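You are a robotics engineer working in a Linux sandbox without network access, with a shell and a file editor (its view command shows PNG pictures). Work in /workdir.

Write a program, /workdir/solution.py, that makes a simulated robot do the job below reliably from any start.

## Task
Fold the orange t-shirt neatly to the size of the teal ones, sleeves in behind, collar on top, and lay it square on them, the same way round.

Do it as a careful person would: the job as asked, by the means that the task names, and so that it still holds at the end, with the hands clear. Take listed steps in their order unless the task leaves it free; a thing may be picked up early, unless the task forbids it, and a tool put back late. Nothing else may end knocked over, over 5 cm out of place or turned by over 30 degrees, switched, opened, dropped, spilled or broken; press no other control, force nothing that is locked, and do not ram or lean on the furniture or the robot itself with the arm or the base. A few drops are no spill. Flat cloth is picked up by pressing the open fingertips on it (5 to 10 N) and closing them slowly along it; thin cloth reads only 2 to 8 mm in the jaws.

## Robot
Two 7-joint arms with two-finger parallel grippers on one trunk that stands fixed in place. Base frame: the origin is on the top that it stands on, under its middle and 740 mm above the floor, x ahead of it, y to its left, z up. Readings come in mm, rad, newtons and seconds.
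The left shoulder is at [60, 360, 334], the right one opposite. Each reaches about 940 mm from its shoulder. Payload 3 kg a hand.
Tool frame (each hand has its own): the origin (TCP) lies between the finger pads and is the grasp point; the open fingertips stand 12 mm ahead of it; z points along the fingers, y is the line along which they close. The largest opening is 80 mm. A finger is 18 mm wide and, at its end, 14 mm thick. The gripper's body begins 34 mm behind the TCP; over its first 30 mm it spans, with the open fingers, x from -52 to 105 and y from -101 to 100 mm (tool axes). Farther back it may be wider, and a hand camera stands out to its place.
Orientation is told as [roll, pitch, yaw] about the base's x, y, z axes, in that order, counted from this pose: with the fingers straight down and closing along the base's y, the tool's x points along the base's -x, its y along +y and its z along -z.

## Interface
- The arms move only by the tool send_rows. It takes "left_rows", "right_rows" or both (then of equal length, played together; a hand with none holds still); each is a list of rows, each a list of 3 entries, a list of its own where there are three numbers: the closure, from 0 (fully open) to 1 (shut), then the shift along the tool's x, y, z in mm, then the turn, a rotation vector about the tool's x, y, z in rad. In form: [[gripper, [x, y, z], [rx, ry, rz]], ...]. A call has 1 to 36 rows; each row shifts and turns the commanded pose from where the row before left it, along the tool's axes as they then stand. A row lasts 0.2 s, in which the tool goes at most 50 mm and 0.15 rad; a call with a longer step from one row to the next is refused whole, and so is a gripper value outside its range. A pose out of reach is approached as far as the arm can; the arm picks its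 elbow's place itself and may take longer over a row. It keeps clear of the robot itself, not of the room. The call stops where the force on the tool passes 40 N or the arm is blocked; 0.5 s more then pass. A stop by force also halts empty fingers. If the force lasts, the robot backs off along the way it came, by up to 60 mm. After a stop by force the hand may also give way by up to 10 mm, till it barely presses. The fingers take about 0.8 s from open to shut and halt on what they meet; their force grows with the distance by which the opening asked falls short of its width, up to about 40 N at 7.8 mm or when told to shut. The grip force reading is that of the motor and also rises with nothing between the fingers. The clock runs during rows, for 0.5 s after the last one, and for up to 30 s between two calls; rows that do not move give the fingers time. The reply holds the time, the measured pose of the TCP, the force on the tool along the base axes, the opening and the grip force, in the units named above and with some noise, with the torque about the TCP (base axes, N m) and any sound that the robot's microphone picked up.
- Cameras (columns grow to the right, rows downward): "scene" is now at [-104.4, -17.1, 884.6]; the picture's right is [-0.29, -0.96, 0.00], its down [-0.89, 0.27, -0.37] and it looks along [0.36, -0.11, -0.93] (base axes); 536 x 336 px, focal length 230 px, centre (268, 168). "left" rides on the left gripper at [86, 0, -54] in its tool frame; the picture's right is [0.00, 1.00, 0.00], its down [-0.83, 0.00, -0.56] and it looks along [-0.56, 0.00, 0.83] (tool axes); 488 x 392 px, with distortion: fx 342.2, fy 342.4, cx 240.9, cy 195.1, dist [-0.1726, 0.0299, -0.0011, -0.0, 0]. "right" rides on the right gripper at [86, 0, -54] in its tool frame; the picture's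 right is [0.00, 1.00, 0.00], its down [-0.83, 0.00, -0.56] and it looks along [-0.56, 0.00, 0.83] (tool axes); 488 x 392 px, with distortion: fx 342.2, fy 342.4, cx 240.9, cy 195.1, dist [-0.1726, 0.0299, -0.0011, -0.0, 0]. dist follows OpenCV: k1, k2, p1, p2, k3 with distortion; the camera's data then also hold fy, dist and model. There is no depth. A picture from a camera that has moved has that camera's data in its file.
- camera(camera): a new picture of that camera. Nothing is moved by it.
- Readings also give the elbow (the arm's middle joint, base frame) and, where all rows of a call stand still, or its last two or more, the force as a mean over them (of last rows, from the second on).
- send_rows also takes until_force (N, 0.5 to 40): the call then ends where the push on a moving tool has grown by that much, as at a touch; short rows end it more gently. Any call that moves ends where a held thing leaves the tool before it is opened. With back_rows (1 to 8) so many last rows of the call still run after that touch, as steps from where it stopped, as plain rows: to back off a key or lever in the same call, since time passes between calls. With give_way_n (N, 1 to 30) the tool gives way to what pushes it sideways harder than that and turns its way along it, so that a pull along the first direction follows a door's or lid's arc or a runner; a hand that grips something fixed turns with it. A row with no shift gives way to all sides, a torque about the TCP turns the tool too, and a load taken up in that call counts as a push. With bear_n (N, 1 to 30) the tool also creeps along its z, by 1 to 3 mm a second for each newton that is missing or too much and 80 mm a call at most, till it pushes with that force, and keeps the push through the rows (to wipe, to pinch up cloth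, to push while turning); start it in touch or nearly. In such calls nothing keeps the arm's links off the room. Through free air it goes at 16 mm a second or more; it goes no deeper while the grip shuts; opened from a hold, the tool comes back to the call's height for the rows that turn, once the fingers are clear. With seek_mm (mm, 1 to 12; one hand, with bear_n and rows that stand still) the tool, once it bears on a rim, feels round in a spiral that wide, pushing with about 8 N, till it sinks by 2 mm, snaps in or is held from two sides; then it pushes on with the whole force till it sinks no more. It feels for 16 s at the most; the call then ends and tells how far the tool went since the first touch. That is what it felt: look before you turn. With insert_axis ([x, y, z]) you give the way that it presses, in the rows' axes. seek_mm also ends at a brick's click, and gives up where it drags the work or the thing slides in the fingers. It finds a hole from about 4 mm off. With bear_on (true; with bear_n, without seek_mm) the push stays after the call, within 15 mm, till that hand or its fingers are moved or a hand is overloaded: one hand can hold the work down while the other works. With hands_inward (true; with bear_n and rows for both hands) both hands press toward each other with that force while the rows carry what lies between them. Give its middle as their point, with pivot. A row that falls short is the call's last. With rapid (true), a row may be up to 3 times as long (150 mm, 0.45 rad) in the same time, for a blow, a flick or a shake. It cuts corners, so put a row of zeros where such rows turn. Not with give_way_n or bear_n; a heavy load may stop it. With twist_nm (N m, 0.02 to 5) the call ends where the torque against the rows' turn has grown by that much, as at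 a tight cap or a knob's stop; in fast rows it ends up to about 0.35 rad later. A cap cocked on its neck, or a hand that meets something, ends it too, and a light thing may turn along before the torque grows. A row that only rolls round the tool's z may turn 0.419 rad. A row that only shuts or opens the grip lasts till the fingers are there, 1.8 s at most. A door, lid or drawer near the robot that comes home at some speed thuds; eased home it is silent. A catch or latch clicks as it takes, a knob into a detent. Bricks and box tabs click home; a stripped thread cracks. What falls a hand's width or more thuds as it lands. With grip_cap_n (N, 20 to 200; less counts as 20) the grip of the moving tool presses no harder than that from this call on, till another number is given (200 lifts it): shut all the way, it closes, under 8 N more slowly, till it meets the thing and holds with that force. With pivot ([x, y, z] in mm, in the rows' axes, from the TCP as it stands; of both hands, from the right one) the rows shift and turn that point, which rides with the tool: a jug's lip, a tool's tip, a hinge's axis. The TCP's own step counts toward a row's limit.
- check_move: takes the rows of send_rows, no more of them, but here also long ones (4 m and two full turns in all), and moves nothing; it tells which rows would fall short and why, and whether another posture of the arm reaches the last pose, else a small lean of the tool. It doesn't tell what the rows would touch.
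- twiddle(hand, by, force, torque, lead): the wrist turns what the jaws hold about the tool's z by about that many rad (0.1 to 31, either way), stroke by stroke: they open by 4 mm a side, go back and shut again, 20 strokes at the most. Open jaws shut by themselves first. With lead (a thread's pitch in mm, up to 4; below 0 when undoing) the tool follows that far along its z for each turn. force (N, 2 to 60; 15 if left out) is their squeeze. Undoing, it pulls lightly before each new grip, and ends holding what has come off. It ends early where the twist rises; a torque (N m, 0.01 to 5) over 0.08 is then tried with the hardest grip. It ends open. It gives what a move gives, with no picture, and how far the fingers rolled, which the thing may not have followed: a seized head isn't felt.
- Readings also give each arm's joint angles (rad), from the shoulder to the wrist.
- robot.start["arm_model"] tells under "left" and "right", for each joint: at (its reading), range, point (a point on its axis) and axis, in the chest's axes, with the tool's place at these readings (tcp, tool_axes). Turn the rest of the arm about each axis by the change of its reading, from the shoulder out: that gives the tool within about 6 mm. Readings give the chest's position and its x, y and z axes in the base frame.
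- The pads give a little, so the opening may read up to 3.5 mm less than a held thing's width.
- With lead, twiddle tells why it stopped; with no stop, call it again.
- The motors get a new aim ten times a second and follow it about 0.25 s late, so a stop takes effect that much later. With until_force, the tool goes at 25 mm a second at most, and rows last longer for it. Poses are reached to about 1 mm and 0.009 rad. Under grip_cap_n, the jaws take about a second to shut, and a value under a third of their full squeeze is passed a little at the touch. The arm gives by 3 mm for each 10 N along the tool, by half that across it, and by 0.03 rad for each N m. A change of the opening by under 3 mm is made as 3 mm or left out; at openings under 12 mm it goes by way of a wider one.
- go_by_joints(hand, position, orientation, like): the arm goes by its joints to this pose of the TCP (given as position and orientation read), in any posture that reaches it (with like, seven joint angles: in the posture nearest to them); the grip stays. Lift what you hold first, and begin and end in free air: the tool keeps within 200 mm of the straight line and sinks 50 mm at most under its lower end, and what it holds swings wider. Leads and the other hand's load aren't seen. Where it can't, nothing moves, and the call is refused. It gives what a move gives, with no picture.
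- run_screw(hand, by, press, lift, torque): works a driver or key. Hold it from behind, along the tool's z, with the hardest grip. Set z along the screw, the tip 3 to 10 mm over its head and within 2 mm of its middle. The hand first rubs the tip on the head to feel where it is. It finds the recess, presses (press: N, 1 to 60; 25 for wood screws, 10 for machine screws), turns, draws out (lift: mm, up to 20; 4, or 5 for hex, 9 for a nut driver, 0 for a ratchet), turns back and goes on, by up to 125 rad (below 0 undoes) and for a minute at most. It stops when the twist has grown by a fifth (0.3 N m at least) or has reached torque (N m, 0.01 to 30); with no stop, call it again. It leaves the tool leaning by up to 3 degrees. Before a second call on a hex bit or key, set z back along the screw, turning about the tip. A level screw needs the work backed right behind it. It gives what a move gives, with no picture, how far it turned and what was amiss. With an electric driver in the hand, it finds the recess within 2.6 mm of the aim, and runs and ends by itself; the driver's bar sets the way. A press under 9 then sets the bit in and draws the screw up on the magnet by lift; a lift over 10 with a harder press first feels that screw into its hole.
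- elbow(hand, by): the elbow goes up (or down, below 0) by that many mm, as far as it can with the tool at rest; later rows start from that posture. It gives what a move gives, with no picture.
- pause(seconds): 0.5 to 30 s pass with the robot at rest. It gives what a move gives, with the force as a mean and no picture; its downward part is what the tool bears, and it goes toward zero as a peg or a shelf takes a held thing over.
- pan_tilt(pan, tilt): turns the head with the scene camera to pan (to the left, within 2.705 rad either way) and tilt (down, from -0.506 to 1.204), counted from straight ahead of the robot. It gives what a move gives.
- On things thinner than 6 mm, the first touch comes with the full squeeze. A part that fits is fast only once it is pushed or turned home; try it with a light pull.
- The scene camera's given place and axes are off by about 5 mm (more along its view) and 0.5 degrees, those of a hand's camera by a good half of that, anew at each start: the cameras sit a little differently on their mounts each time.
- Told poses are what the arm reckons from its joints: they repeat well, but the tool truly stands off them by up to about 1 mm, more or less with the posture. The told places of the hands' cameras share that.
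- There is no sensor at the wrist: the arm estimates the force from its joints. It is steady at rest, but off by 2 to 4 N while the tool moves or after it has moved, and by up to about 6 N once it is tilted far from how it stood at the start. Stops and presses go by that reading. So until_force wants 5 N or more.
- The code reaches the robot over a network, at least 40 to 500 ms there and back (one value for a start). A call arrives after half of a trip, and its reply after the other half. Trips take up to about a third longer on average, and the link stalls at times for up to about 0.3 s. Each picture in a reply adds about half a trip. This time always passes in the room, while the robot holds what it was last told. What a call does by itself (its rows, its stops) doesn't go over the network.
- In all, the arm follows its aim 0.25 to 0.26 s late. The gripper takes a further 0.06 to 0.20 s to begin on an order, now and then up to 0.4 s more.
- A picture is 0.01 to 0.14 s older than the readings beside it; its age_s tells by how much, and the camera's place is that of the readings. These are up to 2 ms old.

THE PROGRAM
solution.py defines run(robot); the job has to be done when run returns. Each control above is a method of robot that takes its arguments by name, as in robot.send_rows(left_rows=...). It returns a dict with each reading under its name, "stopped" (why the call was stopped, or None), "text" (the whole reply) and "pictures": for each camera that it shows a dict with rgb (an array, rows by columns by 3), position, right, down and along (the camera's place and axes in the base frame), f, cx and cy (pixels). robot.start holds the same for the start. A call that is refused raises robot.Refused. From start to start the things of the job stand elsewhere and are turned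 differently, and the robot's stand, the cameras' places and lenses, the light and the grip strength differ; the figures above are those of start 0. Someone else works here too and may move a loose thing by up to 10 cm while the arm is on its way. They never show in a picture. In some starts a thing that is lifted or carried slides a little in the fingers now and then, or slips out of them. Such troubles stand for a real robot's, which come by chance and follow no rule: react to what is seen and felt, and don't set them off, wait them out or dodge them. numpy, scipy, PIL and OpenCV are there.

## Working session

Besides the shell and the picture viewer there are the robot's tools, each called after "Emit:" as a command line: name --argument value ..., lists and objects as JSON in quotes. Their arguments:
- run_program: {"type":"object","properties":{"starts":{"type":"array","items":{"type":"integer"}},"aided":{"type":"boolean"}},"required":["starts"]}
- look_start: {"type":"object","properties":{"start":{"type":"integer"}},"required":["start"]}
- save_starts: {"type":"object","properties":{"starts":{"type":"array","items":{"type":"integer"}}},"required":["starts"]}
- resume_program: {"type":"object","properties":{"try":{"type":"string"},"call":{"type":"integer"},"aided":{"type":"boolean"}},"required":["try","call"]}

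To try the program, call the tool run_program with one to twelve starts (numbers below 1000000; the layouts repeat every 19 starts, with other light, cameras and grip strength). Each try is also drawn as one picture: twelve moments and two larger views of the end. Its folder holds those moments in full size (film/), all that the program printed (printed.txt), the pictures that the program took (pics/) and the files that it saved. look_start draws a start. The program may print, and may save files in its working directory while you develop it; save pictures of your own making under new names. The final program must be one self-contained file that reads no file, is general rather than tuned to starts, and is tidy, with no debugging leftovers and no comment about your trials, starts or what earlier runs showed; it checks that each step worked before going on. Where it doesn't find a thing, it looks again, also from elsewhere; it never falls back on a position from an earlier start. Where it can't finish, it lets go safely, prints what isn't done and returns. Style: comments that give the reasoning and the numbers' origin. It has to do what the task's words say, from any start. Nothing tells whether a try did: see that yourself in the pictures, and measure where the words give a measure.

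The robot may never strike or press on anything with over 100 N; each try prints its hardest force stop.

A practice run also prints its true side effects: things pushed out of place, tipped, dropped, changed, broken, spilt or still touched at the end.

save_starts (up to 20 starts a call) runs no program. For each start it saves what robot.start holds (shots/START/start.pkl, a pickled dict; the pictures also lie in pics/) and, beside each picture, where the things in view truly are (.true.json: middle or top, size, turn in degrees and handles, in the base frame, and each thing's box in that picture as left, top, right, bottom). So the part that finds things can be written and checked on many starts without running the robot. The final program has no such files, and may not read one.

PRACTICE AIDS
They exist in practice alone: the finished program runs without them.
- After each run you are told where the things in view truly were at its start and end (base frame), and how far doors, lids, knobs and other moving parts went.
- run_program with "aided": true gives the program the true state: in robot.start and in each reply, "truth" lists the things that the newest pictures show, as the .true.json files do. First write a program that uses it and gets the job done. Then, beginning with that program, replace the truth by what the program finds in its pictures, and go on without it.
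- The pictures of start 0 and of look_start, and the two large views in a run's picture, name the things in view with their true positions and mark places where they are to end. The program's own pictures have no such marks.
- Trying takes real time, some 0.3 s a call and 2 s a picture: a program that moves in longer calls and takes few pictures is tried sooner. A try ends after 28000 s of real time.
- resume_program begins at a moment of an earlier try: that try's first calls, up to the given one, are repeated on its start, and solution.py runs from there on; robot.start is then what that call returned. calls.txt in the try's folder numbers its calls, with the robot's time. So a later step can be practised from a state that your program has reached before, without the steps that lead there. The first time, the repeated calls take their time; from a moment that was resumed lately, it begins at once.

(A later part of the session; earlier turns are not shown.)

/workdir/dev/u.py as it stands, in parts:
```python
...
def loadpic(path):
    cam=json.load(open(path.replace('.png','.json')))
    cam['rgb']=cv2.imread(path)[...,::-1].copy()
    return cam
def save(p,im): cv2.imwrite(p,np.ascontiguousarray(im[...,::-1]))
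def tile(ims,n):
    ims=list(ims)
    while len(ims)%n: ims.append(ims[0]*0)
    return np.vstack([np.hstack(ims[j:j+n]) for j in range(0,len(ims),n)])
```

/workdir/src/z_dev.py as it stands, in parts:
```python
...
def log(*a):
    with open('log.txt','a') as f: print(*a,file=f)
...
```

Emit:
run_program --starts '[95,96,98,100,101,102,104,107,108,109,110,112]'

```text
start 95: the program ran to its end; ended at 764 s after 380 calls; force stops 1, the hardest at 40 N; side effects: none; picture: runs/068_start95/film.png
truly, at the start (base frame, mm): orange t-shirt middle [232.0, -69.0, 22.0], its own corners (two of the hem, then the upper outer ends) [[279.0, -39.0, 3.0], [229.0, -75.0, 2.0], [191.0, -12.0, 1.0], [291.0, -177.0, 2.0]], the middle of its top edge [191.0, -110.0, 2.0], 22% lying open; folded teal t-shirt middle [290.0, 264.0, 31.0], turned 88.0 degrees; folded teal t-shirt middle [280.0, 263.0, 10.0], turned 85.0 degrees
truly, at the end (base frame, mm): orange t-shirt middle [331.0, -295.0, 19.0], its own corners (two of the hem, then the upper outer ends) [[280.0, -260.0, 50.0], [396.0, -326.0, 13.0], [333.0, -168.0, 1.0], [322.0, -357.0, 57.0]], the middle of its top edge [355.0, -228.0, 37.0], 24% lying open; folded teal t-shirt middle [289.0, 263.0, 31.0], turned 84.0 degrees; folded teal t-shirt middle [279.0, 265.0, 10.0], turned 83.0 degrees
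The shirt is not neatly folded on the pile: no second sleeve shows

start 96: the program ran to its end; ended at 323 s after 171 calls; force stops 0; side effects: none; picture: runs/068_start96/film.png
truly, at the start (base frame, mm): orange t-shirt middle [226.0, 44.0, 22.0], its own corners (two of the hem, then the upper outer ends) [[281.0, 49.0, 3.0], [220.0, 40.0, 2.0], [216.0, 114.0, 1.0], [228.0, -79.0, 2.0]], the middle of its top edge [171.0, 27.0, 2.0], 22% lying open; folded teal t-shirt middle [289.0, 472.0, 31.0], turned 93.0 degrees; folded teal t-shirt middle [278.0, 466.0, 10.0], turned 91.0 degrees
truly, at the end (base frame, mm): orange t-shirt middle [284.0, 475.0, 56.0], its own corners (two of the hem, then the upper outer ends) [[218.0, 470.0, 48.0], [213.0, 502.0, 51.0], [272.0, 468.0, 49.0], [244.0, 493.0, 57.0]], the middle of its top edge [161.0, 488.0, 41.0], 27% lying open; folded teal t-shirt middle [280.0, 476.0, 31.0], turned 90.0 degrees; folded teal t-shirt middle [271.0, 473.0, 10.0], turned 88.0 degrees

start 98: the program ran to its end; ended at 831 s after 372 calls; force stops 0; side effects: none; picture: runs/068_start98/film.png
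truly, at the start (base frame, mm): orange t-shirt middle [256.0, -8.0, 22.0], its own corners (two of the hem, then the upper outer ends) [[302.0, 23.0, 3.0], [253.0, -15.0, 2.0], [213.0, 48.0, 1.0], [318.0, -114.0, 2.0]], the middle of its top edge [216.0, -50.0, 2.0], 22% lying open; folded teal t-shirt middle [282.0, 493.0, 31.0], turned 60.0 degrees; folded teal t-shirt middle [273.0, 490.0, 10.0], turned 57.0 degrees
truly, at the end (base frame, mm): orange t-shirt middle [315.0, -204.0, 19.0], its own corners (two of the hem, then the upper outer ends) [[388.0, -318.0, 6.0], [329.0, -211.0, 36.0], [333.0, -15.0, 3.0], [280.0, -116.0, 15.0]], the middle of its top edge [361.0, -86.0, 2.0], 30% lying open; folded teal t-shirt middle [270.0, 480.0, 31.0], turned 69.0 degrees; folded teal t-shirt middle [262.0, 482.0, 10.0], turned 68.0 degrees
The shirt is not neatly folded on the pile: no second sleeve shows

start 100: the program ran to its end; ended at 287 s after 159 calls; force stops 1, the hardest at 40 N; side effects: none; picture: runs/068_start100/film.png
truly, at the start (base frame, mm): orange t-shirt middle [210.0, 5.0, 22.0], its own corners (two of the hem, then the upper outer ends) [[263.0, 24.0, 3.0], [206.0, 0.0, 2.0], [184.0, 70.0, 1.0], [243.0, -113.0, 2.0]], the middle of its top edge [161.0, -25.0, 2.0], 22% lying open; folded teal t-shirt middle [334.0, 326.0, 31.0], turned 100.0 degrees; folded teal t-shirt middle [323.0, 314.0, 10.0], turned 97.0 degrees
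truly, at the end (base frame, mm): orange t-shirt middle [340.0, 319.0, 55.0], its own corners (two of the hem, then the upper outer ends) [[289.0, 336.0, 47.0], [253.0, 356.0, 46.0], [313.0, 339.0, 48.0], [297.0, 241.0, 55.0]], the middle of its top edge [219.0, 331.0, 43.0], 28% lying open; folded teal t-shirt middle [326.0, 322.0, 10.0], turned 90.0 degrees

start 101: the program ran to its end; ended at 280 s after 155 calls; force stops 0; side effects: none; picture: runs/068_start101/film.png
truly, at the start (base frame, mm): orange t-shirt middle [199.0, 16.0, 22.0], its own corners (two of the hem, then the upper outer ends) [[239.0, 54.0, 3.0], [197.0, 9.0, 2.0], [148.0, 64.0, 1.0], [278.0, -79.0, 2.0]], the middle of its top edge [167.0, -32.0, 2.0], 22% lying open; folded teal t-shirt middle [290.0, 408.0, 31.0], turned 101.0 degrees; folded teal t-shirt middle [279.0, 396.0, 10.0], turned 98.0 degrees
truly, at the end (base frame, mm): orange t-shirt middle [305.0, 416.0, 58.0], its own corners (two of the hem, then the upper outer ends) [[244.0, 310.0, 50.0], [214.0, 461.0, 52.0], [291.0, 405.0, 56.0], [233.0, 359.0, 61.0]], the middle of its top edge [196.0, 389.0, 43.0], 26% lying open; folded teal t-shirt middle [301.0, 411.0, 31.0], turned 104.0 degrees; folded teal t-shirt middle [293.0, 403.0, 10.0], turned 104.0 degrees

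start 102: the program ran to its end; ended at 501 s after 247 calls; force stops 0; side effects: kite tee on the floor; tee pile was pushed out of place; picture: runs/068_start102/film.png
truly, at the start (base frame, mm): orange t-shirt middle [132.0, 84.0, 22.0], its own corners (two of the hem, then the upper outer ends) [[185.0, 100.0, 3.0], [127.0, 79.0, 2.0], [108.0, 150.0, 1.0], [159.0, -36.0, 2.0]], the middle of its top edge [81.0, 56.0, 2.0], 22% lying open; folded teal t-shirt middle [135.0, 570.0, 31.0], turned 62.0 degrees; folded teal t-shirt middle [126.0, 566.0, 10.0], turned 60.0 degrees
truly, at the end (base frame, mm): orange t-shirt middle [379.0, -256.0, -724.0], its own corners (two of the hem, then the upper outer ends) [[508.0, -316.0, -707.0], [365.0, -217.0, -702.0], [321.0, -238.0, -710.0], [470.0, -205.0, -718.0]], the middle of its top edge [316.0, -151.0, -733.0], 31% lying open; folded teal t-shirt middle [280.0, 456.0, 31.0], turned 90.0 degrees; folded teal t-shirt middle [272.0, 453.0, 10.0], turned 89.0 degrees
The shirt is not neatly folded on the pile: the cloth slipped out of the fingers
The pile is not back in its place: the orange shirt is nowhere to be seen

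start 104: the program ran to its end; ended at 834 s after 419 calls; force stops 4, the hardest at 40 N; side effects: none; picture: runs/068_start104/film.png
truly, at the start (base frame, mm): orange t-shirt middle [269.0, 4.0, 22.0], its own corners (two of the hem, then the upper outer ends) [[325.0, 5.0, 3.0], [263.0, 0.0, 2.0], [264.0, 74.0, 1.0], [264.0, -119.0, 2.0]], the middle of its top edge [213.0, -10.0, 2.0], 21% lying open; folded teal t-shirt middle [312.0, 253.0, 31.0], turned 89.0 degrees
truly, at the end (base frame, mm): orange t-shirt middle [336.0, -268.0, 25.0], its own corners (two of the hem, then the upper outer ends) [[316.0, -239.0, 21.0], [318.0, -247.0, 2.0], [423.0, -166.0, 1.0], [265.0, -217.0, 8.0]], the middle of its top edge [320.0, -168.0, 13.0], 25% lying open; folded teal t-shirt middle [301.0, 242.0, 31.0], turned 97.0 degrees; folded teal t-shirt middle [289.0, 235.0, 10.0], turned 97.0 degrees
The shirt is not neatly folded on the pile: no second sleeve shows

start 107: the program ran to its end; ended at 338 s after 189 calls; force stops 0; side effects: none; picture: runs/068_start107/film.png
truly, at the start (base frame, mm): orange t-shirt middle [198.0, -156.0, 22.0], its own corners (two of the hem, then the upper outer ends) [[245.0, -126.0, 3.0], [195.0, -162.0, 2.0], [157.0, -99.0, 1.0], [257.0, -264.0, 2.0]], the middle of its top edge [157.0, -197.0, 2.0], 22% lying open
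truly, at the end (base frame, mm): orange t-shirt middle [212.0, 144.0, 58.0], its own corners (two of the hem, then the upper outer ends) [[133.0, 177.0, 56.0], [126.0, 187.0, 52.0], [204.0, 138.0, 61.0], [161.0, 104.0, 50.0]], the middle of its top edge [113.0, 187.0, 53.0], 25% lying open

start 108: the program ran to its end; ended at 308 s after 169 calls; force stops 1, the hardest at 40 N; side effects: none; picture: runs/068_start108/film.png
truly, at the start (base frame, mm): orange t-shirt middle [288.0, 42.0, 22.0], its own corners (two of the hem, then the upper outer ends) [[326.0, 82.0, 3.0], [286.0, 35.0, 2.0], [234.0, 87.0, 1.0], [371.0, -49.0, 2.0]], the middle of its top edge [258.0, -8.0, 2.0], 22% lying open; folded teal t-shirt middle [300.0, 484.0, 31.0], turned 68.0 degrees; folded teal t-shirt middle [290.0, 480.0, 10.0], turned 66.0 degrees
truly, at the end (base frame, mm): orange t-shirt middle [307.0, 489.0, 57.0], its own corners (two of the hem, then the upper outer ends) [[234.0, 513.0, 52.0], [266.0, 560.0, 45.0], [313.0, 580.0, 53.0], [250.0, 513.0, 59.0]], the middle of its top edge [202.0, 529.0, 46.0], 27% lying open; folded teal t-shirt middle [296.0, 490.0, 31.0], turned 71.0 degrees; folded teal t-shirt middle [288.0, 489.0, 10.0], turned 70.0 degrees

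start 109: the program ran to its end; ended at 766 s after 375 calls; force stops 2, the hardest at 40 N; side effects: none; picture: runs/068_start109/film.png
truly, at the start (base frame, mm): orange t-shirt middle [107.0, 114.0, 22.0], its own corners (two of the hem, then the upper outer ends) [[154.0, 144.0, 3.0], [104.0, 108.0, 2.0], [66.0, 171.0, 1.0], [166.0, 6.0, 2.0]], the middle of its top edge [66.0, 73.0, 2.0], 22% lying open; folded teal t-shirt middle [71.0, 583.0, 10.0], turned 68.0 degrees
truly, at the end (base frame, mm): orange t-shirt middle [336.0, -300.0, 28.0], its own corners (two of the hem, then the upper outer ends) [[332.0, -381.0, 34.0], [337.0, -298.0, 2.0], [374.0, -345.0, 45.0], [422.0, -278.0, 21.0]], the middle of its top edge [351.0, -203.0, 41.0], 20% lying open
The shirt is not neatly folded on the pile: the shirt is not where it was laid

start 110: the program ran to its end; ended at 572 s after 299 calls; force stops 6, the hardest at 55 N; side effects: tee pile was pushed out of place; kite tee is still touched; picture: runs/068_start110/film.png
truly, at the start (base frame, mm): orange t-shirt middle [202.0, 158.0, 22.0], its own corners (two of the hem, then the upper outer ends) [[257.0, 167.0, 3.0], [197.0, 154.0, 2.0], [187.0, 227.0, 1.0], [213.0, 36.0, 2.0]], the middle of its top edge [148.0, 137.0, 2.0], 22% lying open; folded teal t-shirt middle [167.0, 544.0, 31.0], turned 82.0 degrees
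truly, at the end (base frame, mm): orange t-shirt middle [260.0, 446.0, 54.0], its own corners (two of the hem, then the upper outer ends) [[181.0, 416.0, 53.0], [168.0, 442.0, 53.0], [222.0, 483.0, 50.0], [219.0, 453.0, 63.0]], the middle of its top edge [152.0, 423.0, 43.0], 28% lying open; folded teal t-shirt middle [255.0, 457.0, 31.0], turned 106.0 degrees; folded teal t-shirt middle [257.0, 450.0, 10.0], turned 102.0 degrees
The pile is not back in its place: the pile can't be slid into place

start 112: the program ran to its end; ended at 873 s after 382 calls; force stops 3, the hardest at 40 N; side effects: none; picture: runs/068_start112/film.png
truly, at the start (base frame, mm): orange t-shirt middle [273.0, 190.0, 22.0], its own corners (two of the hem, then the upper outer ends) [[325.0, 208.0, 3.0], [268.0, 185.0, 2.0], [247.0, 256.0, 1.0], [303.0, 71.0, 2.0]], the middle of its top edge [223.0, 161.0, 2.0], 22% lying open; folded teal t-shirt middle [242.0, 575.0, 31.0], turned 89.0 degrees; folded teal t-shirt middle [232.0, 573.0, 10.0], turned 87.0 degrees
truly, at the end (base frame, mm): orange t-shirt middle [335.0, -340.0, 29.0], its own corners (two of the hem, then the upper outer ends) [[258.0, -282.0, 12.0], [253.0, -397.0, 12.0], [284.0, -244.0, 50.0], [299.0, -408.0, 37.0]], the middle of its top edge [352.0, -313.0, 53.0], 17% lying open; folded teal t-shirt middle [240.0, 565.0, 31.0], turned 94.0 degrees; folded teal t-shirt middle [229.0, 562.0, 10.0], turned 93.0 degrees
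The shirt is not neatly folded on the pile: no second sleeve shows
```

```bash
cd /workdir/runs; for s in 95 96 98 100 101 102 104 107 108 109 110 112; do echo "#### $s"; grep -E "^(edge |collar|crease|strip|lower|side|edges|==|TROUBLE|ATTEMPT|wedge)" 068_start$s/log.txt | cut -c1-170; done
```

```text
#### 95
edge 494.0 True -100.0 [290.5440331  260.02273871]
== out
wedge [ 298.04395604 -154.26373626] [0.65109087 0.75899979] False -0.25
wedge None None False -0.75
wedge None None False -0.25
wedge [ 350.5       -117.7962963] [-0.15916049 -0.98725272] False -2.6
wedge [ 340.275  -111.5875] [-0.49210981 -0.87053313] False -2.1
wedge [ 261.68807339 -184.4587156 ] [0.67558884 0.73727859] False -0.25
wedge [ 241.42222222 -178.13333333] [0.63979665 0.76854424] False -0.75
wedge [ 231.69811321 -174.41509434] [0.63211961 0.77487083] False -1.25
wedge [231.18644068 -85.86440678] None False -0.25
wedge [ 282.71698113 -314.03773585] [-0.01430057  0.99989774] False -0.25
wedge None None False -0.25
wedge [253.70491803 -67.70491803] [-0.05032944 -0.99873267] False -2.6
TROUBLE no second sleeve shows 
ATTEMPT 0 354.2 ['no second sleeve shows']
== aside
wedge None None False -0.25
wedge None None False -2.6
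wedge None None False -0.25
wedge None None False -2.6
wedge None None False -0.25
wedge None None False -2.6
wedge None None False -0.25
wedge None None False -2.6
wedge None None False -0.25
wedge None None False -2.6
wedge None None False -0.25
wedge None None False -2.6
TROUBLE no second sleeve shows 
ATTEMPT 1 715.1 ['no second sleeve shows']
== home
#### 96
edge 500.0 True -100.0 [288.38291029 468.13522242]
wedge [ 313.63090129 -140.3776824 ] [0.95973732 0.28089906] [273.16885915  64.39187719] -0.25
== flat
collar [ 444.62222222 -102.25072817] -0.01999733397315044 2.0927052032934395 (None, None)
crease -1 [  0.         100.79558248]
crease -1 [83.39607746 85.04619677]
collar [ 444.84615385 -102.25072817] 1.1102230246251565e-16 2.2500545206427565 (None, None)
crease 1 [90.6029592  94.02765188]
crease 1 [86.25072817 84.24598495]
collar [ 449.82222222 -102.25072817] 0.019997333973150636 1.4690404497463316 (None, None)
strip -85.96249642829262 94.44532216353498
== sleeves
== beside
collar [ 449.82222222 -102.25072817] 0.019997333973150636 1.5160992732757432 (None, None)
lower half 37 [-81.  80.]
side [-14, -13, -13, -13, -13, -12, -12, -10, -12, -12, -11, -11, -11, -11, -8, -6, -4, -2] 1
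side [2, 2, 1, -1, -3, -3, -6, -6, -6, -8, -8, -9, -9, -9, -9, -10, -10, -18] 2
edges [11. -4.] [1. 2.] collar 17 -0.16 3.7 kite -7 teal 40
ATTEMPT 0 286.3 []
== home
#### 98
edge 496.0 True -100.0 [281.4537537  488.36577312]
wedge [ 346.46540881 -137.98742138] [0.96940134 0.24548123] [276.4205842   89.36472355] -0.25
== flat
collar [436.99555556 -91.13802982] 0.039978687123290134 1.9435028762087587 (None, None)
crease -1 [99.76598628 99.01470782]
crease -1 [90.24722724 82.97675728]
collar [436.64923077 -91.13802982] 0.019997333973150636 1.6545082629788515 (None, None)
crease 1 [92.79198638 94.5768848 ]
crease 1 [86.75903636 84.34507961]
collar [437.36888889 -91.13802982] 0.019997333973150636 1.3558978537802058 (None, None)
strip -97.56438262795635 89.57422469540717
== sleeves
== beside
collar [436.97079365 -93.13802982] 0.019997333973150636 1.393524279641927 (None, None)
lower half 39 [-83. 116.]
lower half 26 [-103.  102.]
lower half 23 [-105.   98.]
lower half 24 [-97. 108.]
TROUBLE the shirt's sides do not stay folded in 
ATTEMPT 0 341.2 ["the shirt's sides do not stay folded in"]
== aside
== out
wedge None None False -0.25
wedge None None False -2.6
wedge None None False -0.25
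wedge None None False -2.6
wedge None None False -0.25
wedge None None False -2.6
wedge None None False -0.25
wedge None None False -2.6
wedge None None False -0.25
wedge None None False -2.6
wedge None None False -0.25
wedge None None False -2.6
TROUBLE no second sleeve shows 
ATTEMPT 1 759.4 ['no second sleeve shows']
== home
#### 100
edge 494.0 True -100.0 [333.63355495 323.73085514]
== out
wedge [ 323.97087379 -139.76699029] [0.95302697 0.30288545] [279.78181038  81.65419396] -0.25
== flat
collar [ 432.57454545 -105.8140818 ] -0.01999733397315044 1.309245212304037 (None, None)
crease -1 [  0.         101.64158576]
crease -1 [83.82712142 83.62167086]
collar [ 433.52      -105.8140818] -0.03997868712328991 1.5012265120500403 (None, None)
crease 1 [92.61496148 91.89408927]
crease 1 [88.77748787 85.88946054]
collar [ 434.79111111 -105.8140818 ] -0.01999733397315044 1.1853561340620151 (None, None)
strip -95.79293666609742 96.14861539317442
== sleeves
== beside
collar [ 434.57454545 -105.8140818 ] -0.01999733397315044 1.1669644864938968 (None, None)
lower half 51 [-75.  97.]
lower half 29 [-81.  72.]
side [-6, -6, -8, -10, -11, -11, -11, -11, -11, -11, -10, -10, -8, -6, -6, -6, -6, -9] -6
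side [-4, -4, -4, -1, -3, -5, -7, -7, -7, -4, -4, -4, -4, -4, -4, -6, -5, -3] -1
edges [ 2. -3.] [-6. -1.] collar 4 -0.06 2.6 kite -8 teal 0
ATTEMPT 0 272.6 []
== home
#### 101
edge 442.0 True -56.0 [287.963811   409.87252262]
wedge [ 314.42798354 -125.17695473] [0.94588562 0.32450023] [241.04079464  86.55288114] -0.25
== flat
collar [375.68615385 -50.69842905] -0.01999733397315044 2.9932019353195822 (None, None)
crease -1 [ 0.         96.73809839]
crease -1 [ 0.         82.73034237]
collar [376.88923077 -48.69842905] -0.01999733397315044 3.169231552760964 (None, None)
crease 1 [ 99.54610468 105.36089309]
crease 1 [87.52548342 83.74281053]
collar [375.92307692 -48.69842905] 1.1102230246251565e-16 1.9923331570390397 (None, None)
strip -103.30467489791262 86.69842904970385
== sleeves
== beside
collar [375.92307692 -48.69842905] 1.1102230246251565e-16 1.9688037452743339 (None, None)
lower half 29 [-108.   79.]
lower half 28 [-90.  80.]
side [-8, -9, -8, -9, -8, -7, -7, -6, -7, -8, -10, -11, -11, -8, -10, -9, -6, -5] -5
side [-24, -24, -13, -6, -3, 0, 2, 3, 4, 5, 4, 4, 3, 3, 3, 2, -1, -2] 5
edges [-8. -3.] [-5.  5.] collar 15 0.08 1.7 kite 9 teal 100
ATTEMPT 0 264.4 []
== home
#### 102
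edge 343.0 True -0.0 [141.04712528 567.09800966]
wedge [269.30769231 -78.90769231] [-0.61905459 -0.78534796] False -0.25
wedge [274.1023622  -78.31496063] [0.8368404  0.54744693] [124.60419178  92.26498631] 0.25
== flat
collar [298.09230769 -16.91929159] -0.0996686524911619 3.452745424510131 (None, None)
crease -1 [100.55012584   0.        ]
crease -1 [89.86467429  0.        ]
collar [299.04615385 -16.91929159] -0.0996686524911619 3.26129243305714 (None, None)
crease 1 [93.39634053 82.58095016]
crease 1 [87.6156017  80.66296914]
collar [297.12923077 -16.91929159] -0.059928155121207714 3.450432704550352 (None, None)
strip -99.34036494983309 101.11196655063469
== sleeves
== beside
collar [297.12923077 -16.91929159] -0.059928155121207714 3.6151385869032926 (None, None)
lower half 26 [-74. 116.]
lower half 25 [-93.  94.]
side [17, 16, 15, 14, 15, 15, 14, 13, 13, 13, 13, 14, 13, 13, 12, 9, 4, -1] 17
side [-4, -3, -4, -5, -5, -6, -5, -4, -3, -3, 0, 1, 1, 1, 1, 0, 0, -13] 1
edges [-20.   4.] [17.  1.] collar -6 0.08 4.0 kite -22 teal 52
ATTEMPT 0 340.7 ['something sticks out at a side']
== aside
== out
TROUBLE the cloth slipped out of the fingers 
ATTEMPT 1 443.1 ['the cloth slipped out of the fingers']
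TROUBLE the orange shirt is nowhere to be seen
#### 104
edge 494.0 True -100.0 [308.1899981  243.98529828]
TROUBLE there is no way to slide the pile 
ATTEMPT 0 37.1 ['there is no way to slide the pile']
== aside
== out
wedge None None False -0.25
wedge None None False -2.6
wedge None None False -0.25
wedge None None False -2.6
wedge None None False -0.25
wedge None None False -2.6
wedge None None False -0.25
wedge None None False -2.6
wedge None None False -0.25
wedge None None False -2.6
wedge None None False -0.25
wedge None None False -2.6
TROUBLE no second sleeve shows 
ATTEMPT 1 434.6 ['no second sleeve shows']
== aside
wedge None None False -0.25
wedge None None False -2.6
wedge None None False -0.25
wedge None None False -2.6
wedge None None False -0.25
wedge None None False -2.6
wedge None None False -0.25
wedge None None False -2.6
wedge None None False -0.25
wedge None None False -2.6
wedge None None False -0.25
wedge [ 376.26984127 -118.38095238] [-0.44707224 -0.89449785] False -2.6
TROUBLE no second sleeve shows 
ATTEMPT 2 772.4 ['no second sleeve shows']
== home
#### 107
edge 395.0 True -31.499999999999996 [216.10413832 159.6703456 ]
== out
wedge None None False -0.25
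wedge [ 307.20187793 -113.31455399] [0.92296633 0.38488069] [205.99904845 113.14499094] -2.6
== flat
collar [321.23555556  -3.61084018] 0.1194289260183385 2.2362225486931377 (None, None)
crease -1 [ 0.         87.53421041]
crease -1 [86.2105529  85.04344436]
collar [321.14539683  -1.61084018] 0.1194289260183385 2.477290134701899 (None, None)
crease 1 [93.97981872 90.79530676]
crease 1 [88.76893537 84.27386924]
collar [321.87555556  -3.61084018] 0.1194289260183385 1.8190641776524132 (None, None)
strip -105.72758784828656 99.4214045385108
== sleeves
== beside
collar [321.56        -3.61084018] 0.1194289260183385 1.8672290846408497 (None, None)
lower half 30 [-71.  76.]
side [-1, 0, -2, -4, -4, -5, -5, -7, -6, -6, -6, -6, -5, -5, -5, -4, -4, -6] 0
side [-13, -13, -14, -16, -16, -15, -13, -13, -11, -10, -8, -6, -4, -3, -3, -3, -4, -8] -3
edges [-14.  -2.] [-0. -3.] collar 1 0.06 3.3 kite -3 teal 0
ATTEMPT 0 314.4 []
== home
#### 108
edge 494.0 True -100.0 [303.04506107 483.09673421]
wedge [ 308.71729958 -142.38818565] [0.92758629 0.37360898] [257.18681591  80.3581154 ] -0.25
== flat
collar [440.33777778 -90.25879561] 0.019997333973150636 1.1786352209881623 (None, None)
crease -1 [100.57512632  98.78641226]
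crease -1 [88.59553142 82.77856391]
collar [440.83555556 -88.25879561] 0.019997333973150636 1.0418871585930414 (None, None)
crease 1 [90.40594137 91.67477857]
crease 1 [85.89308528 83.5503331 ]
collar [440.58       -92.25879561] 0.019997333973150636 0.9070840009663548 (None, None)
strip -96.82896318633611 96.15218201694086
== sleeves
== beside
collar [443.74       -90.25879561] 0.019997333973150636 1.11007050465874 (None, None)
lower half 43 [-73.  91.]
side [-2, -1, 0, 1, 2, 2, 3, 2, 3, 3, 2, 3, 2, -1, -2, -2, -3, -4] 3
side [-7, -6, -7, -8, -10, -11, -14, -13, -14, -11, -11, -10, -9, -7, -5, -5, -4, -3] -3
edges [-11.   2.] [ 3. -3.] collar 9 -0.14 3.1 kite -9 teal 0
ATTEMPT 0 263.3 []
== home
#### 109
edge 387.0 True -25.9 [ 84.19778945 584.3841817 ]
wedge [295.7037037 -97.9382716] [0.91641829 0.40022185] [183.78724979 105.21175227] -0.25
== flat
collar [335.52923077 -10.44000514] 0.039978687123290134 2.5415458267222975 (None, None)
crease -1 [  0.         101.38425105]
crease -1 [82.61197709 83.4036717 ]
collar [338.75111111  -6.44000514] 0.039978687123290134 3.286061755238226 (None, None)
crease 1 [105.75868486   0.        ]
crease 1 [86.41282837 90.4648215 ]
crease 1 [86.65923295 82.6229393 ]
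collar [336.66539683  -6.44000514] 0.059928155121207964 2.204531573002161 (None, None)
strip -107.72249917632085 99.42339264209123
== sleeves
== beside
collar [336.99555556  -8.44000514] 0.039978687123290134 2.258461956344309 (None, None)
lower half 29 [-96. 117.]
lower half 32 [-89.  77.]
side [-13, -10, -10, -10, -13, -13, -4, -2, -2, -5, -5, -9, -8, -4, -3, 3, 4, 4] 4
side [9, 10, 8, 11, 15, 17, 22, 22, 22, 21, 19, 16, 14, 10, 7, 1, 0, -2] 22
edges [-5. -5.] [ 4. 22.] collar 9 0.04 3.7 kite 5 teal 88
ATTEMPT 0 315.4 ['something sticks out at a side', "it is not the pile's size"]
== aside
== out
wedge [ 377.41176471 -164.42016807] None False -0.25
wedge [291.82222222 -23.58518519] [-0.27096406 -0.96258946] False -0.25
wedge None None False -0.25
wedge [ 298.83333333 -222.73809524] [0.41876495 0.90809466] False -2.6
wedge [163.89534884 -91.63953488] None False -0.25
wedge [191.20512821 -64.37179487] [ 0.04866337 -0.99881524] False -0.75
wedge None None False -0.25
wedge [ 310.9 -188.3] [0.36897151 0.92944071] False -2.6
wedge None None False -0.25
wedge [229.40425532 -49.91489362] [ 0.82954141 -0.55844521] False -2.6
wedge None None False -3.1
TROUBLE the shirt is not where it was laid 
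ATTEMPT 1 698.9 ['the shirt is not where it was laid']
== home
#### 110
edge 393.0 True -30.099999999999998 [169.70642616 538.73928742]
wedge [ 284.32520325 -107.2195122 ] [0.86966294 0.493646  ] [188.20870124 105.29867877] -0.25
== flat
collar [348.98539683 -12.899481  ] 0.059928155121207964 0.7207609122903248 (None, None)
crease -1 [97.38352423 96.32504834]
crease -1 [89.78266607 82.32378379]
collar [349.29333333 -12.899481  ] 0.039978687123290134 0.8421730426436302 (None, None)
crease 1 [102.19704069 101.17224184]
crease 1 [74.22789047 83.78447284]
collar [358.12444444 -40.899481  ] -0.059928155121207714 0.8009955534661396 (None, None)
strip -99.59514087151763 103.62204744231424
== sleeves
== beside
collar [358.12444444 -40.899481  ] -0.059928155121207714 0.8500562444091831 (None, None)
lower half 19 [-76.  99.]
lower half 18 [-90.  79.]
side [1, 1, -1, 0, -2, -3, -3, -2, -2, -1, -1, 0, 0, 1, 3, 5, 6, 4] 6
side [0, 0, -3, -3, -4, -4, -5, -5, -6, -4, -3, -1, 0, 0, 2, 3, 3, 4] 4
edges [ -6. -10.] [6. 4.] collar 1 0.0 2.3 kite -3 teal 76
ATTEMPT 0 362.6 []
TROUBLE the pile can't be slid into place
#### 112
edge 441.0 True -55.5 [248.76513724 570.05058261]
wedge [ 300.17431193 -133.2293578 ] [0.91355118 0.40672379] [235.30947509  78.45554948] -0.25
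== flat
collar [381.76       -57.05736675] -0.01999733397315044 0.8440071823601235 (None, None)
crease -1 [104.59893177 102.17061222]
crease -1 [92.38190886 85.97903962]
collar [382.25396825 -57.05736675] 1.1102230246251565e-16 0.9518993424875795 (None, None)
crease 1 [93.05736675 93.05739728]
crease 1 [87.05736675 83.0574523 ]
collar [383.07936508 -57.05736675] 1.1102230246251565e-16 0.9750975821564054 (None, None)
strip -104.93971040741123 93.82914773946705
== sleeves
== beside
collar [383.         -57.05736675] 1.1102230246251565e-16 1.0720163496634083 (None, None)
lower half 38 [-94. 108.]
lower half 34 [-91. 106.]
lower half 31 [-92. 104.]
lower half 29 [-100.   90.]
lower half 28 [-90.  97.]
TROUBLE the shirt's sides do not stay folded in 
ATTEMPT 0 363.9 ["the shirt's sides do not stay folded in"]
== aside
== out
wedge None None False -0.25
wedge None None False -2.6
wedge None None False -0.25
wedge None None False -2.6
wedge None None False -0.25
wedge None None False -2.6
wedge [ 331.11111111 -201.77777778] [-0.28870184 -0.95741906] False -0.25
wedge None None False -0.25
wedge [329.17777778 -46.08888889] None False -2.6
wedge None None False -0.25
wedge [ 269.9389313  -247.74045802] [-0.61455132  0.78887684] False -2.6
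wedge None None False -0.25
TROUBLE no second sleeve shows 
ATTEMPT 1 804.5 ['no second sleeve shows']
== home
```

View /workdir/runs/068_start96/film.png

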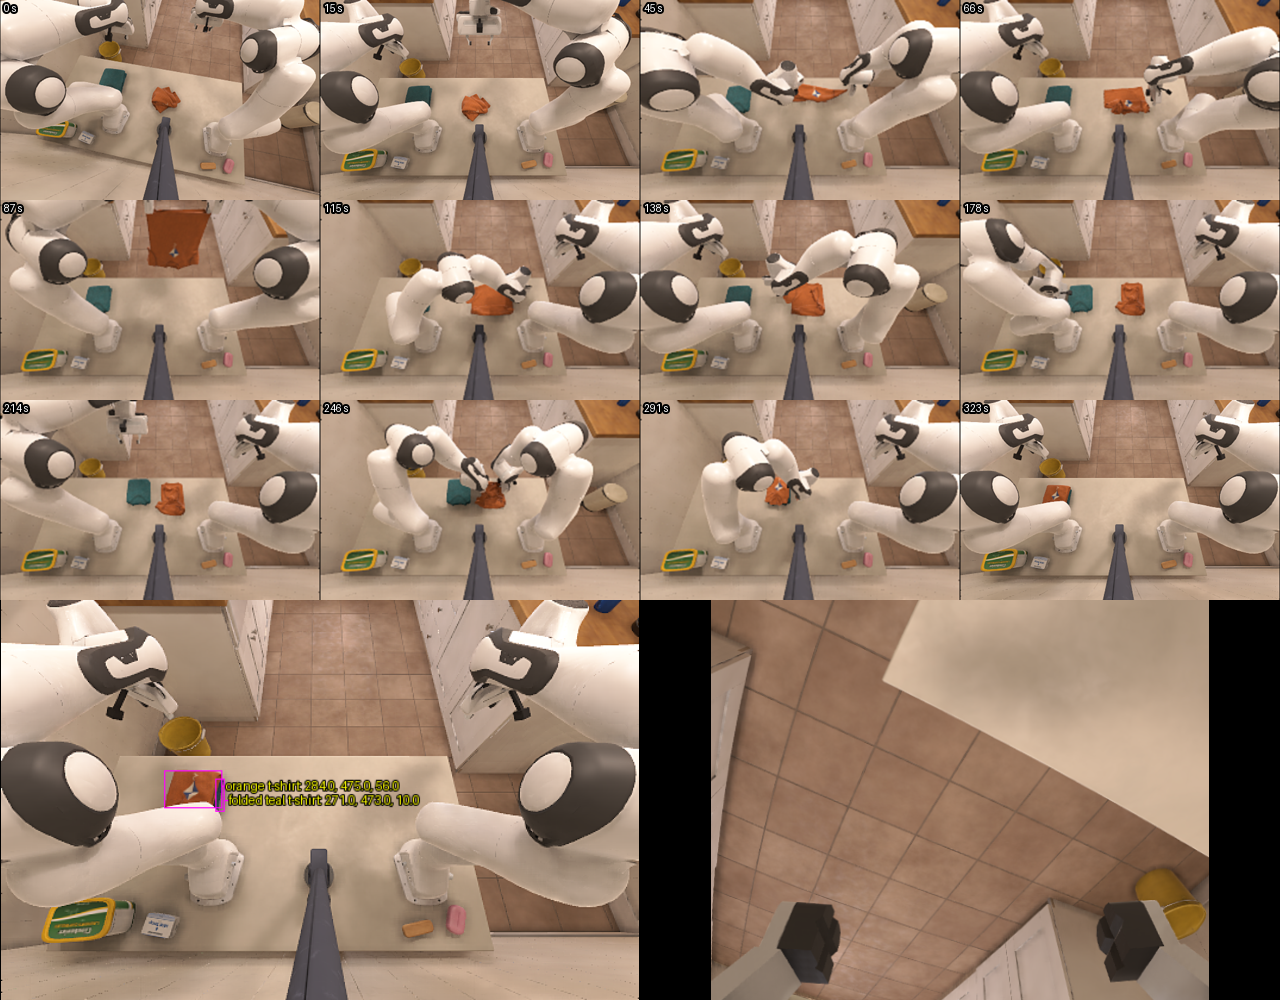

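```bash
cd /workdir/dev; cat tv.py; ls ../runs/068_start98/pics | grep png | tr '\n' ' '; ls ../runs/068_start98 ../runs/068_start98/film
```

```text
import sys,glob
from u import *
# top views: tv.py run cols x0,x1,y0,y1 z start:n:n:... 
run=sys.argv[1]; cols=int(sys.argv[2]); box=tuple(map(float,sys.argv[3].split(','))); z=float(sys.argv[4]); ims=[]
for spec in sys.argv[5:]:
    s,*nn=spec.split(':')
    for n in nn:
        for p in glob.glob(f'/workdir/runs/{run}_start{s}/pics/{int(n):03d}_*.png'):
            c=loadpic(p); res=(box[3]-box[2])/(1900//cols)
            im=np.ascontiguousarray(grid(top(c,*box,res,z),*box,res,50)); cv2.putText(im,s+'/'+p.split('/')[-1][:5],(3,16),0,.5,(0,0,255),1); ims.append(im)
save('/tmp/m0.png',tile(ims,cols))
000_left.png 000_right.png 000_scene.png 007_left.png 011_right.png 012_scene.png 013_right.png 015_right.png 018_right.png 019_right.png 022_right.png 031_left.png 035_left.png 049_right.png 055_left.png 070_right.png 075_left.png 083_right.png 085_right.png 092_right.png 095_right.png 102_left.png 104_left.png 110_right.png 114_left.png 122_left.png 131_left.png 139_left.png 147_left.png 149_scene.png 151_right.png 154_left.png 171_scene.png 175_scene.png 179_scene.png 183_scene.png 184_scene.png 193_right.png 195_right.png 207_left.png 210_right.png 212_right.png 221_left.png 224_right.png 226_right.png 230_right.png 237_left.png 243_left.png 247_left.png 254_right.png 262_left.png 267_left.png 272_left.png 278_right.png 286_left.png 291_left.png 296_left.png 302_right.png 309_left.png 315_left.png 319_left.png 326_right.png 333_left.png 339_left.png 343_left.png 349_right.png 357_left.png 362_left.png 366_left.png 373_right.png 377_scene.png 385_right.png 387_right.png 399_right.png 401_right.png 404_left.png 411_left.png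 418_left.png ../runs/068_start98:
calls.txt
film
film.png
log.txt
pics
printed.txt
solution.py

../runs/068_start98/film:
00_0s.png
01_37s.png
02_78s.png
03_123s.png
04_180s.png
05_242s.png
06_290s.png
07_366s.png
08_507s.png
09_632s.png
10_741s.png
11_831s.png
```

```bash
cd /workdir/dev; cat > last.py <<'E'
import sys,glob,re
from u import *
# last.py run cols start... : last hand picture, around the orange shirt
run=sys.argv[1]; cols=int(sys.argv[2]); ims=[]
for spec in sys.argv[3:]:
    s,*k=spec.split(':'); 
    ps=sorted(p for p in glob.glob(f'/workdir/runs/{run}_start{s}/pics/*.png') if 'scene' not in p)
    for kk in (k or ['1']):
        p=ps[-int(kk)]; c=loadpic(p)
        im=c['rgb']; r,g,b=[np.log(im[...,i]+4.) for i in range(3)]; m=(r-g>.42)&(r-b>.8)
        yy,xx=np.nonzero(m); cy,cx=int(np.median(yy)),int(np.median(xx))
        cy=np.clip(cy,120,392-120); cx=np.clip(cx,120,488-120)
        o=cv2.resize(im[cy-120:cy+120,cx-120:cx+120],(1900//cols,)*2,interpolation=cv2.INTER_CUBIC); o=np.ascontiguousarray(o)
        cv2.putText(o,s+'/'+p.split('/')[-1][:5],(3,16),0,.6,(0,0,255),2); ims.append(o)
save('/tmp/m0.png',tile(ims,cols))
E
python last.py 068 3 96 100 101 107 108 110; cat u.py | head -50
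```

```text
import numpy as np, cv2, pickle, json
def project(cam,P):
    P=np.asarray(P,float); d=P-np.array(cam['position'])
    x=d@np.array(cam['right']); y=d@np.array(cam['down']); z=d@np.array(cam['along'])
    zz=np.maximum(z,1e-3); x=x/zz; y=y/zz
    r2=x*x+y*y
    if 'dist' in cam:
        k1,k2,p1,p2,k3=cam['dist']; k=1+k1*r2+k2*r2*r2+k3*r2**3
        x,y=x*k+2*p1*x*y+p2*(r2+2*x*x), y*k+p1*(r2+2*y*y)+2*p2*x*y
    u=cam['cx']+cam['f']*x; v=cam['cy']+cam.get('fy',cam['f'])*y
    bad=(z<1)|(r2>(1.3 if 'dist' in cam else 9))
    return np.stack([np.where(bad,-1e4,u),np.where(bad,-1e4,v)],-1)
def top(cam,x0,x1,y0,y1,res=2.0,z=0):
    xs=np.arange(x1,x0,-res); ys=np.arange(y1,y0,-res)
    X,Y=np.meshgrid(xs,ys,indexing='ij')
    uv=project(cam,np.stack([X,Y,np.full_like(X,z)],-1)).astype(np.float32)
    return cv2.remap(cam['rgb'],uv[...,0],uv[...,1],cv2.INTER_CUBIC)
def grid(im,x0,x1,y0,y1,res,step=100):
    im=im.copy()
    for x in range(int(np.ceil(x0/step))*step,int(x1),step):
        r=int((x1-x)/res); 
        for y in range(int(np.ceil(y0/step))*step,int(y1),step):
            c=int((y1-y)/res); cv2.drawMarker(im,(c,r),(0,0,255) if (x==0 or y==0) else (255,255,255),cv2.MARKER_CROSS,4,1)
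    return im
def loadpic(path):
    cam=json.load(open(path.replace('.png','.json')))
    cam['rgb']=cv2.imread(path)[...,::-1].copy()
    return cam
def save(p,im): cv2.imwrite(p,np.ascontiguousarray(im[...,::-1]))
def tile(ims,n):
    ims=list(ims)
    while len(ims)%n: ims.append(ims[0]*0)
    return np.vstack([np.hstack(ims[j:j+n]) for j in range(0,len(ims),n)])
```

View /tmp/m0.png

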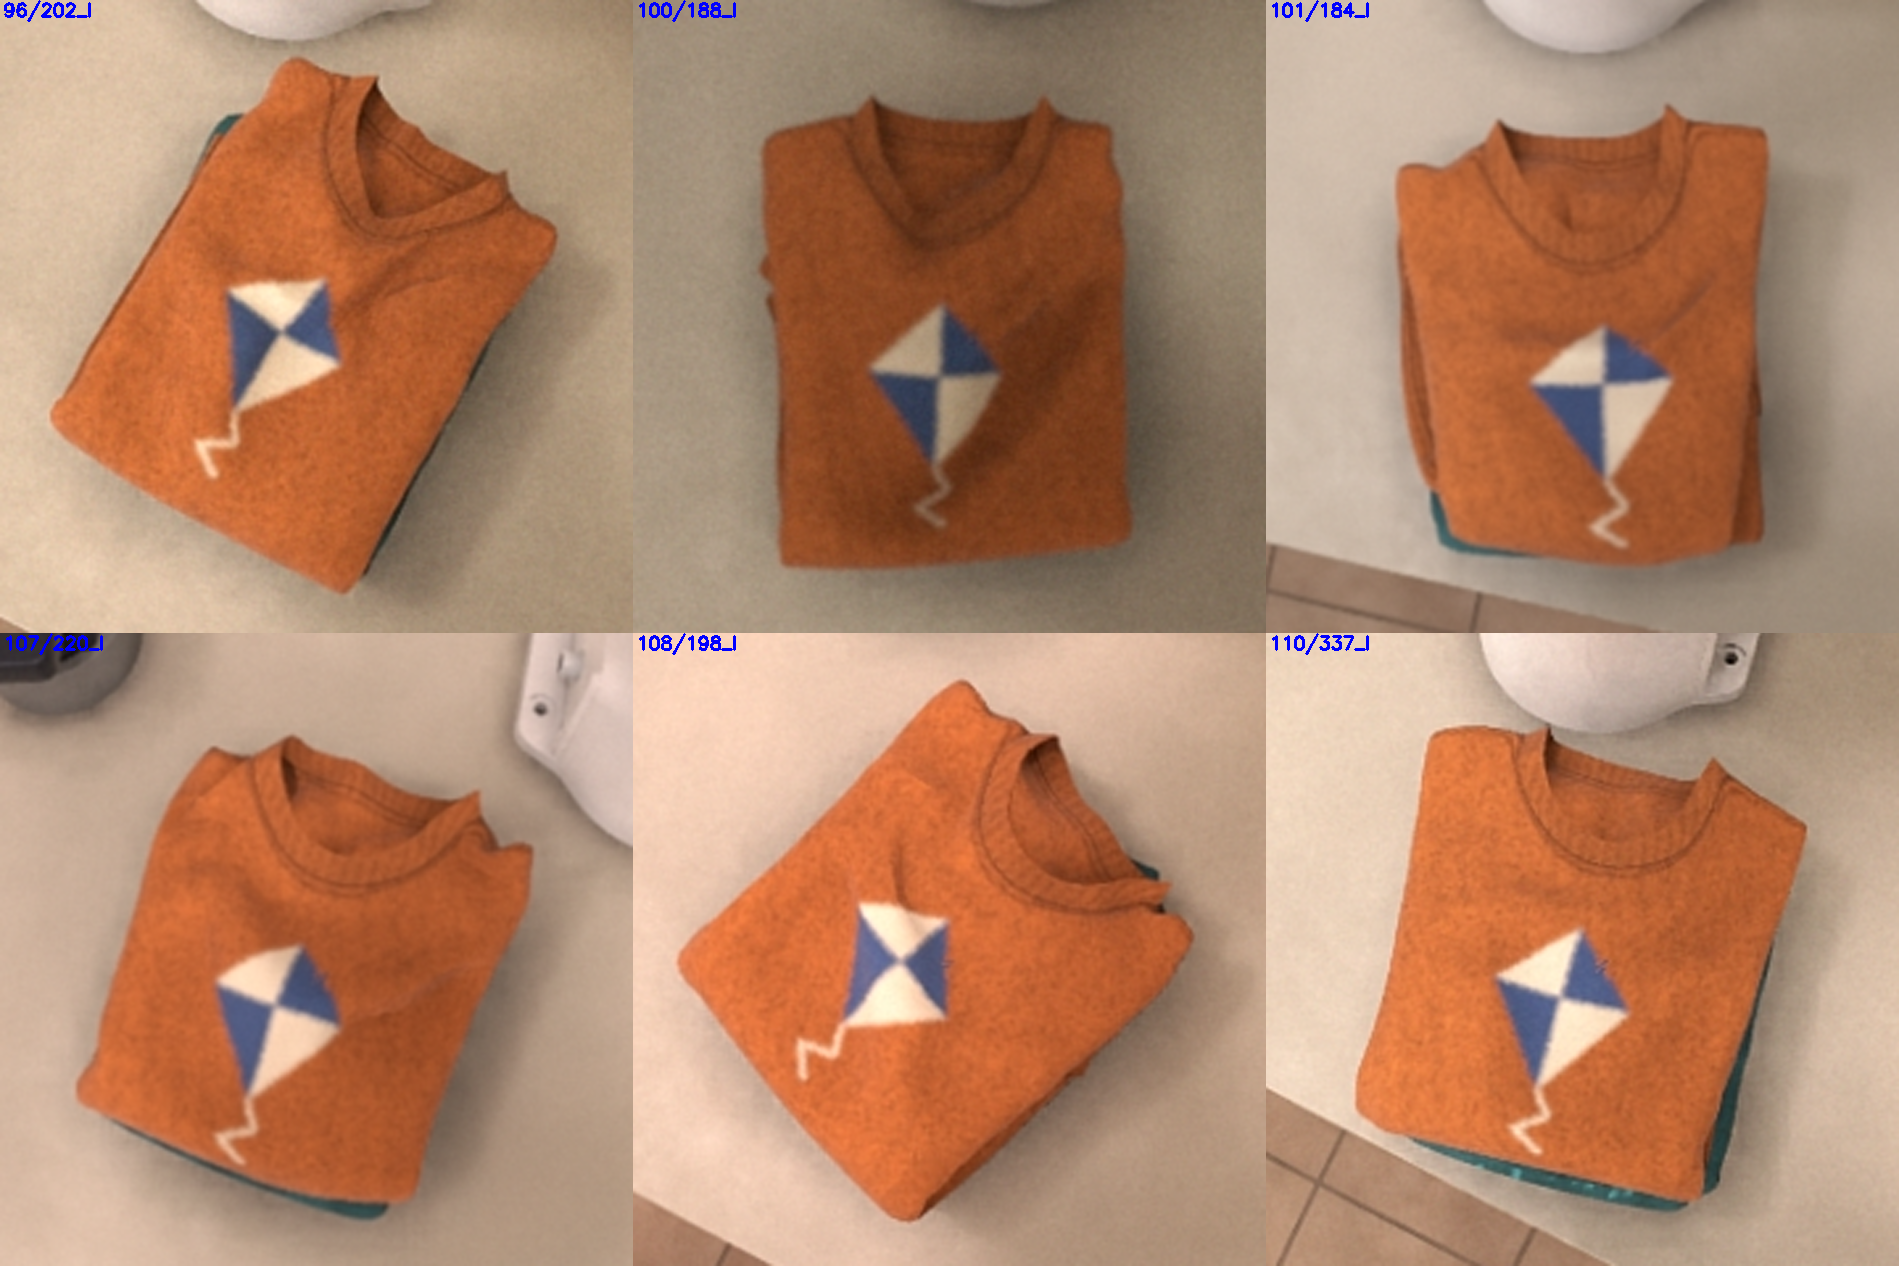

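```bash
cd /workdir/dev; python tv.py 068 6 40,560,-620,200 3 98:193:195:210:212:221:224:226:230:237:243:247:254:262:267:272:278:286:291:296:302:309:315:319:326
```

```text
(no output)
```

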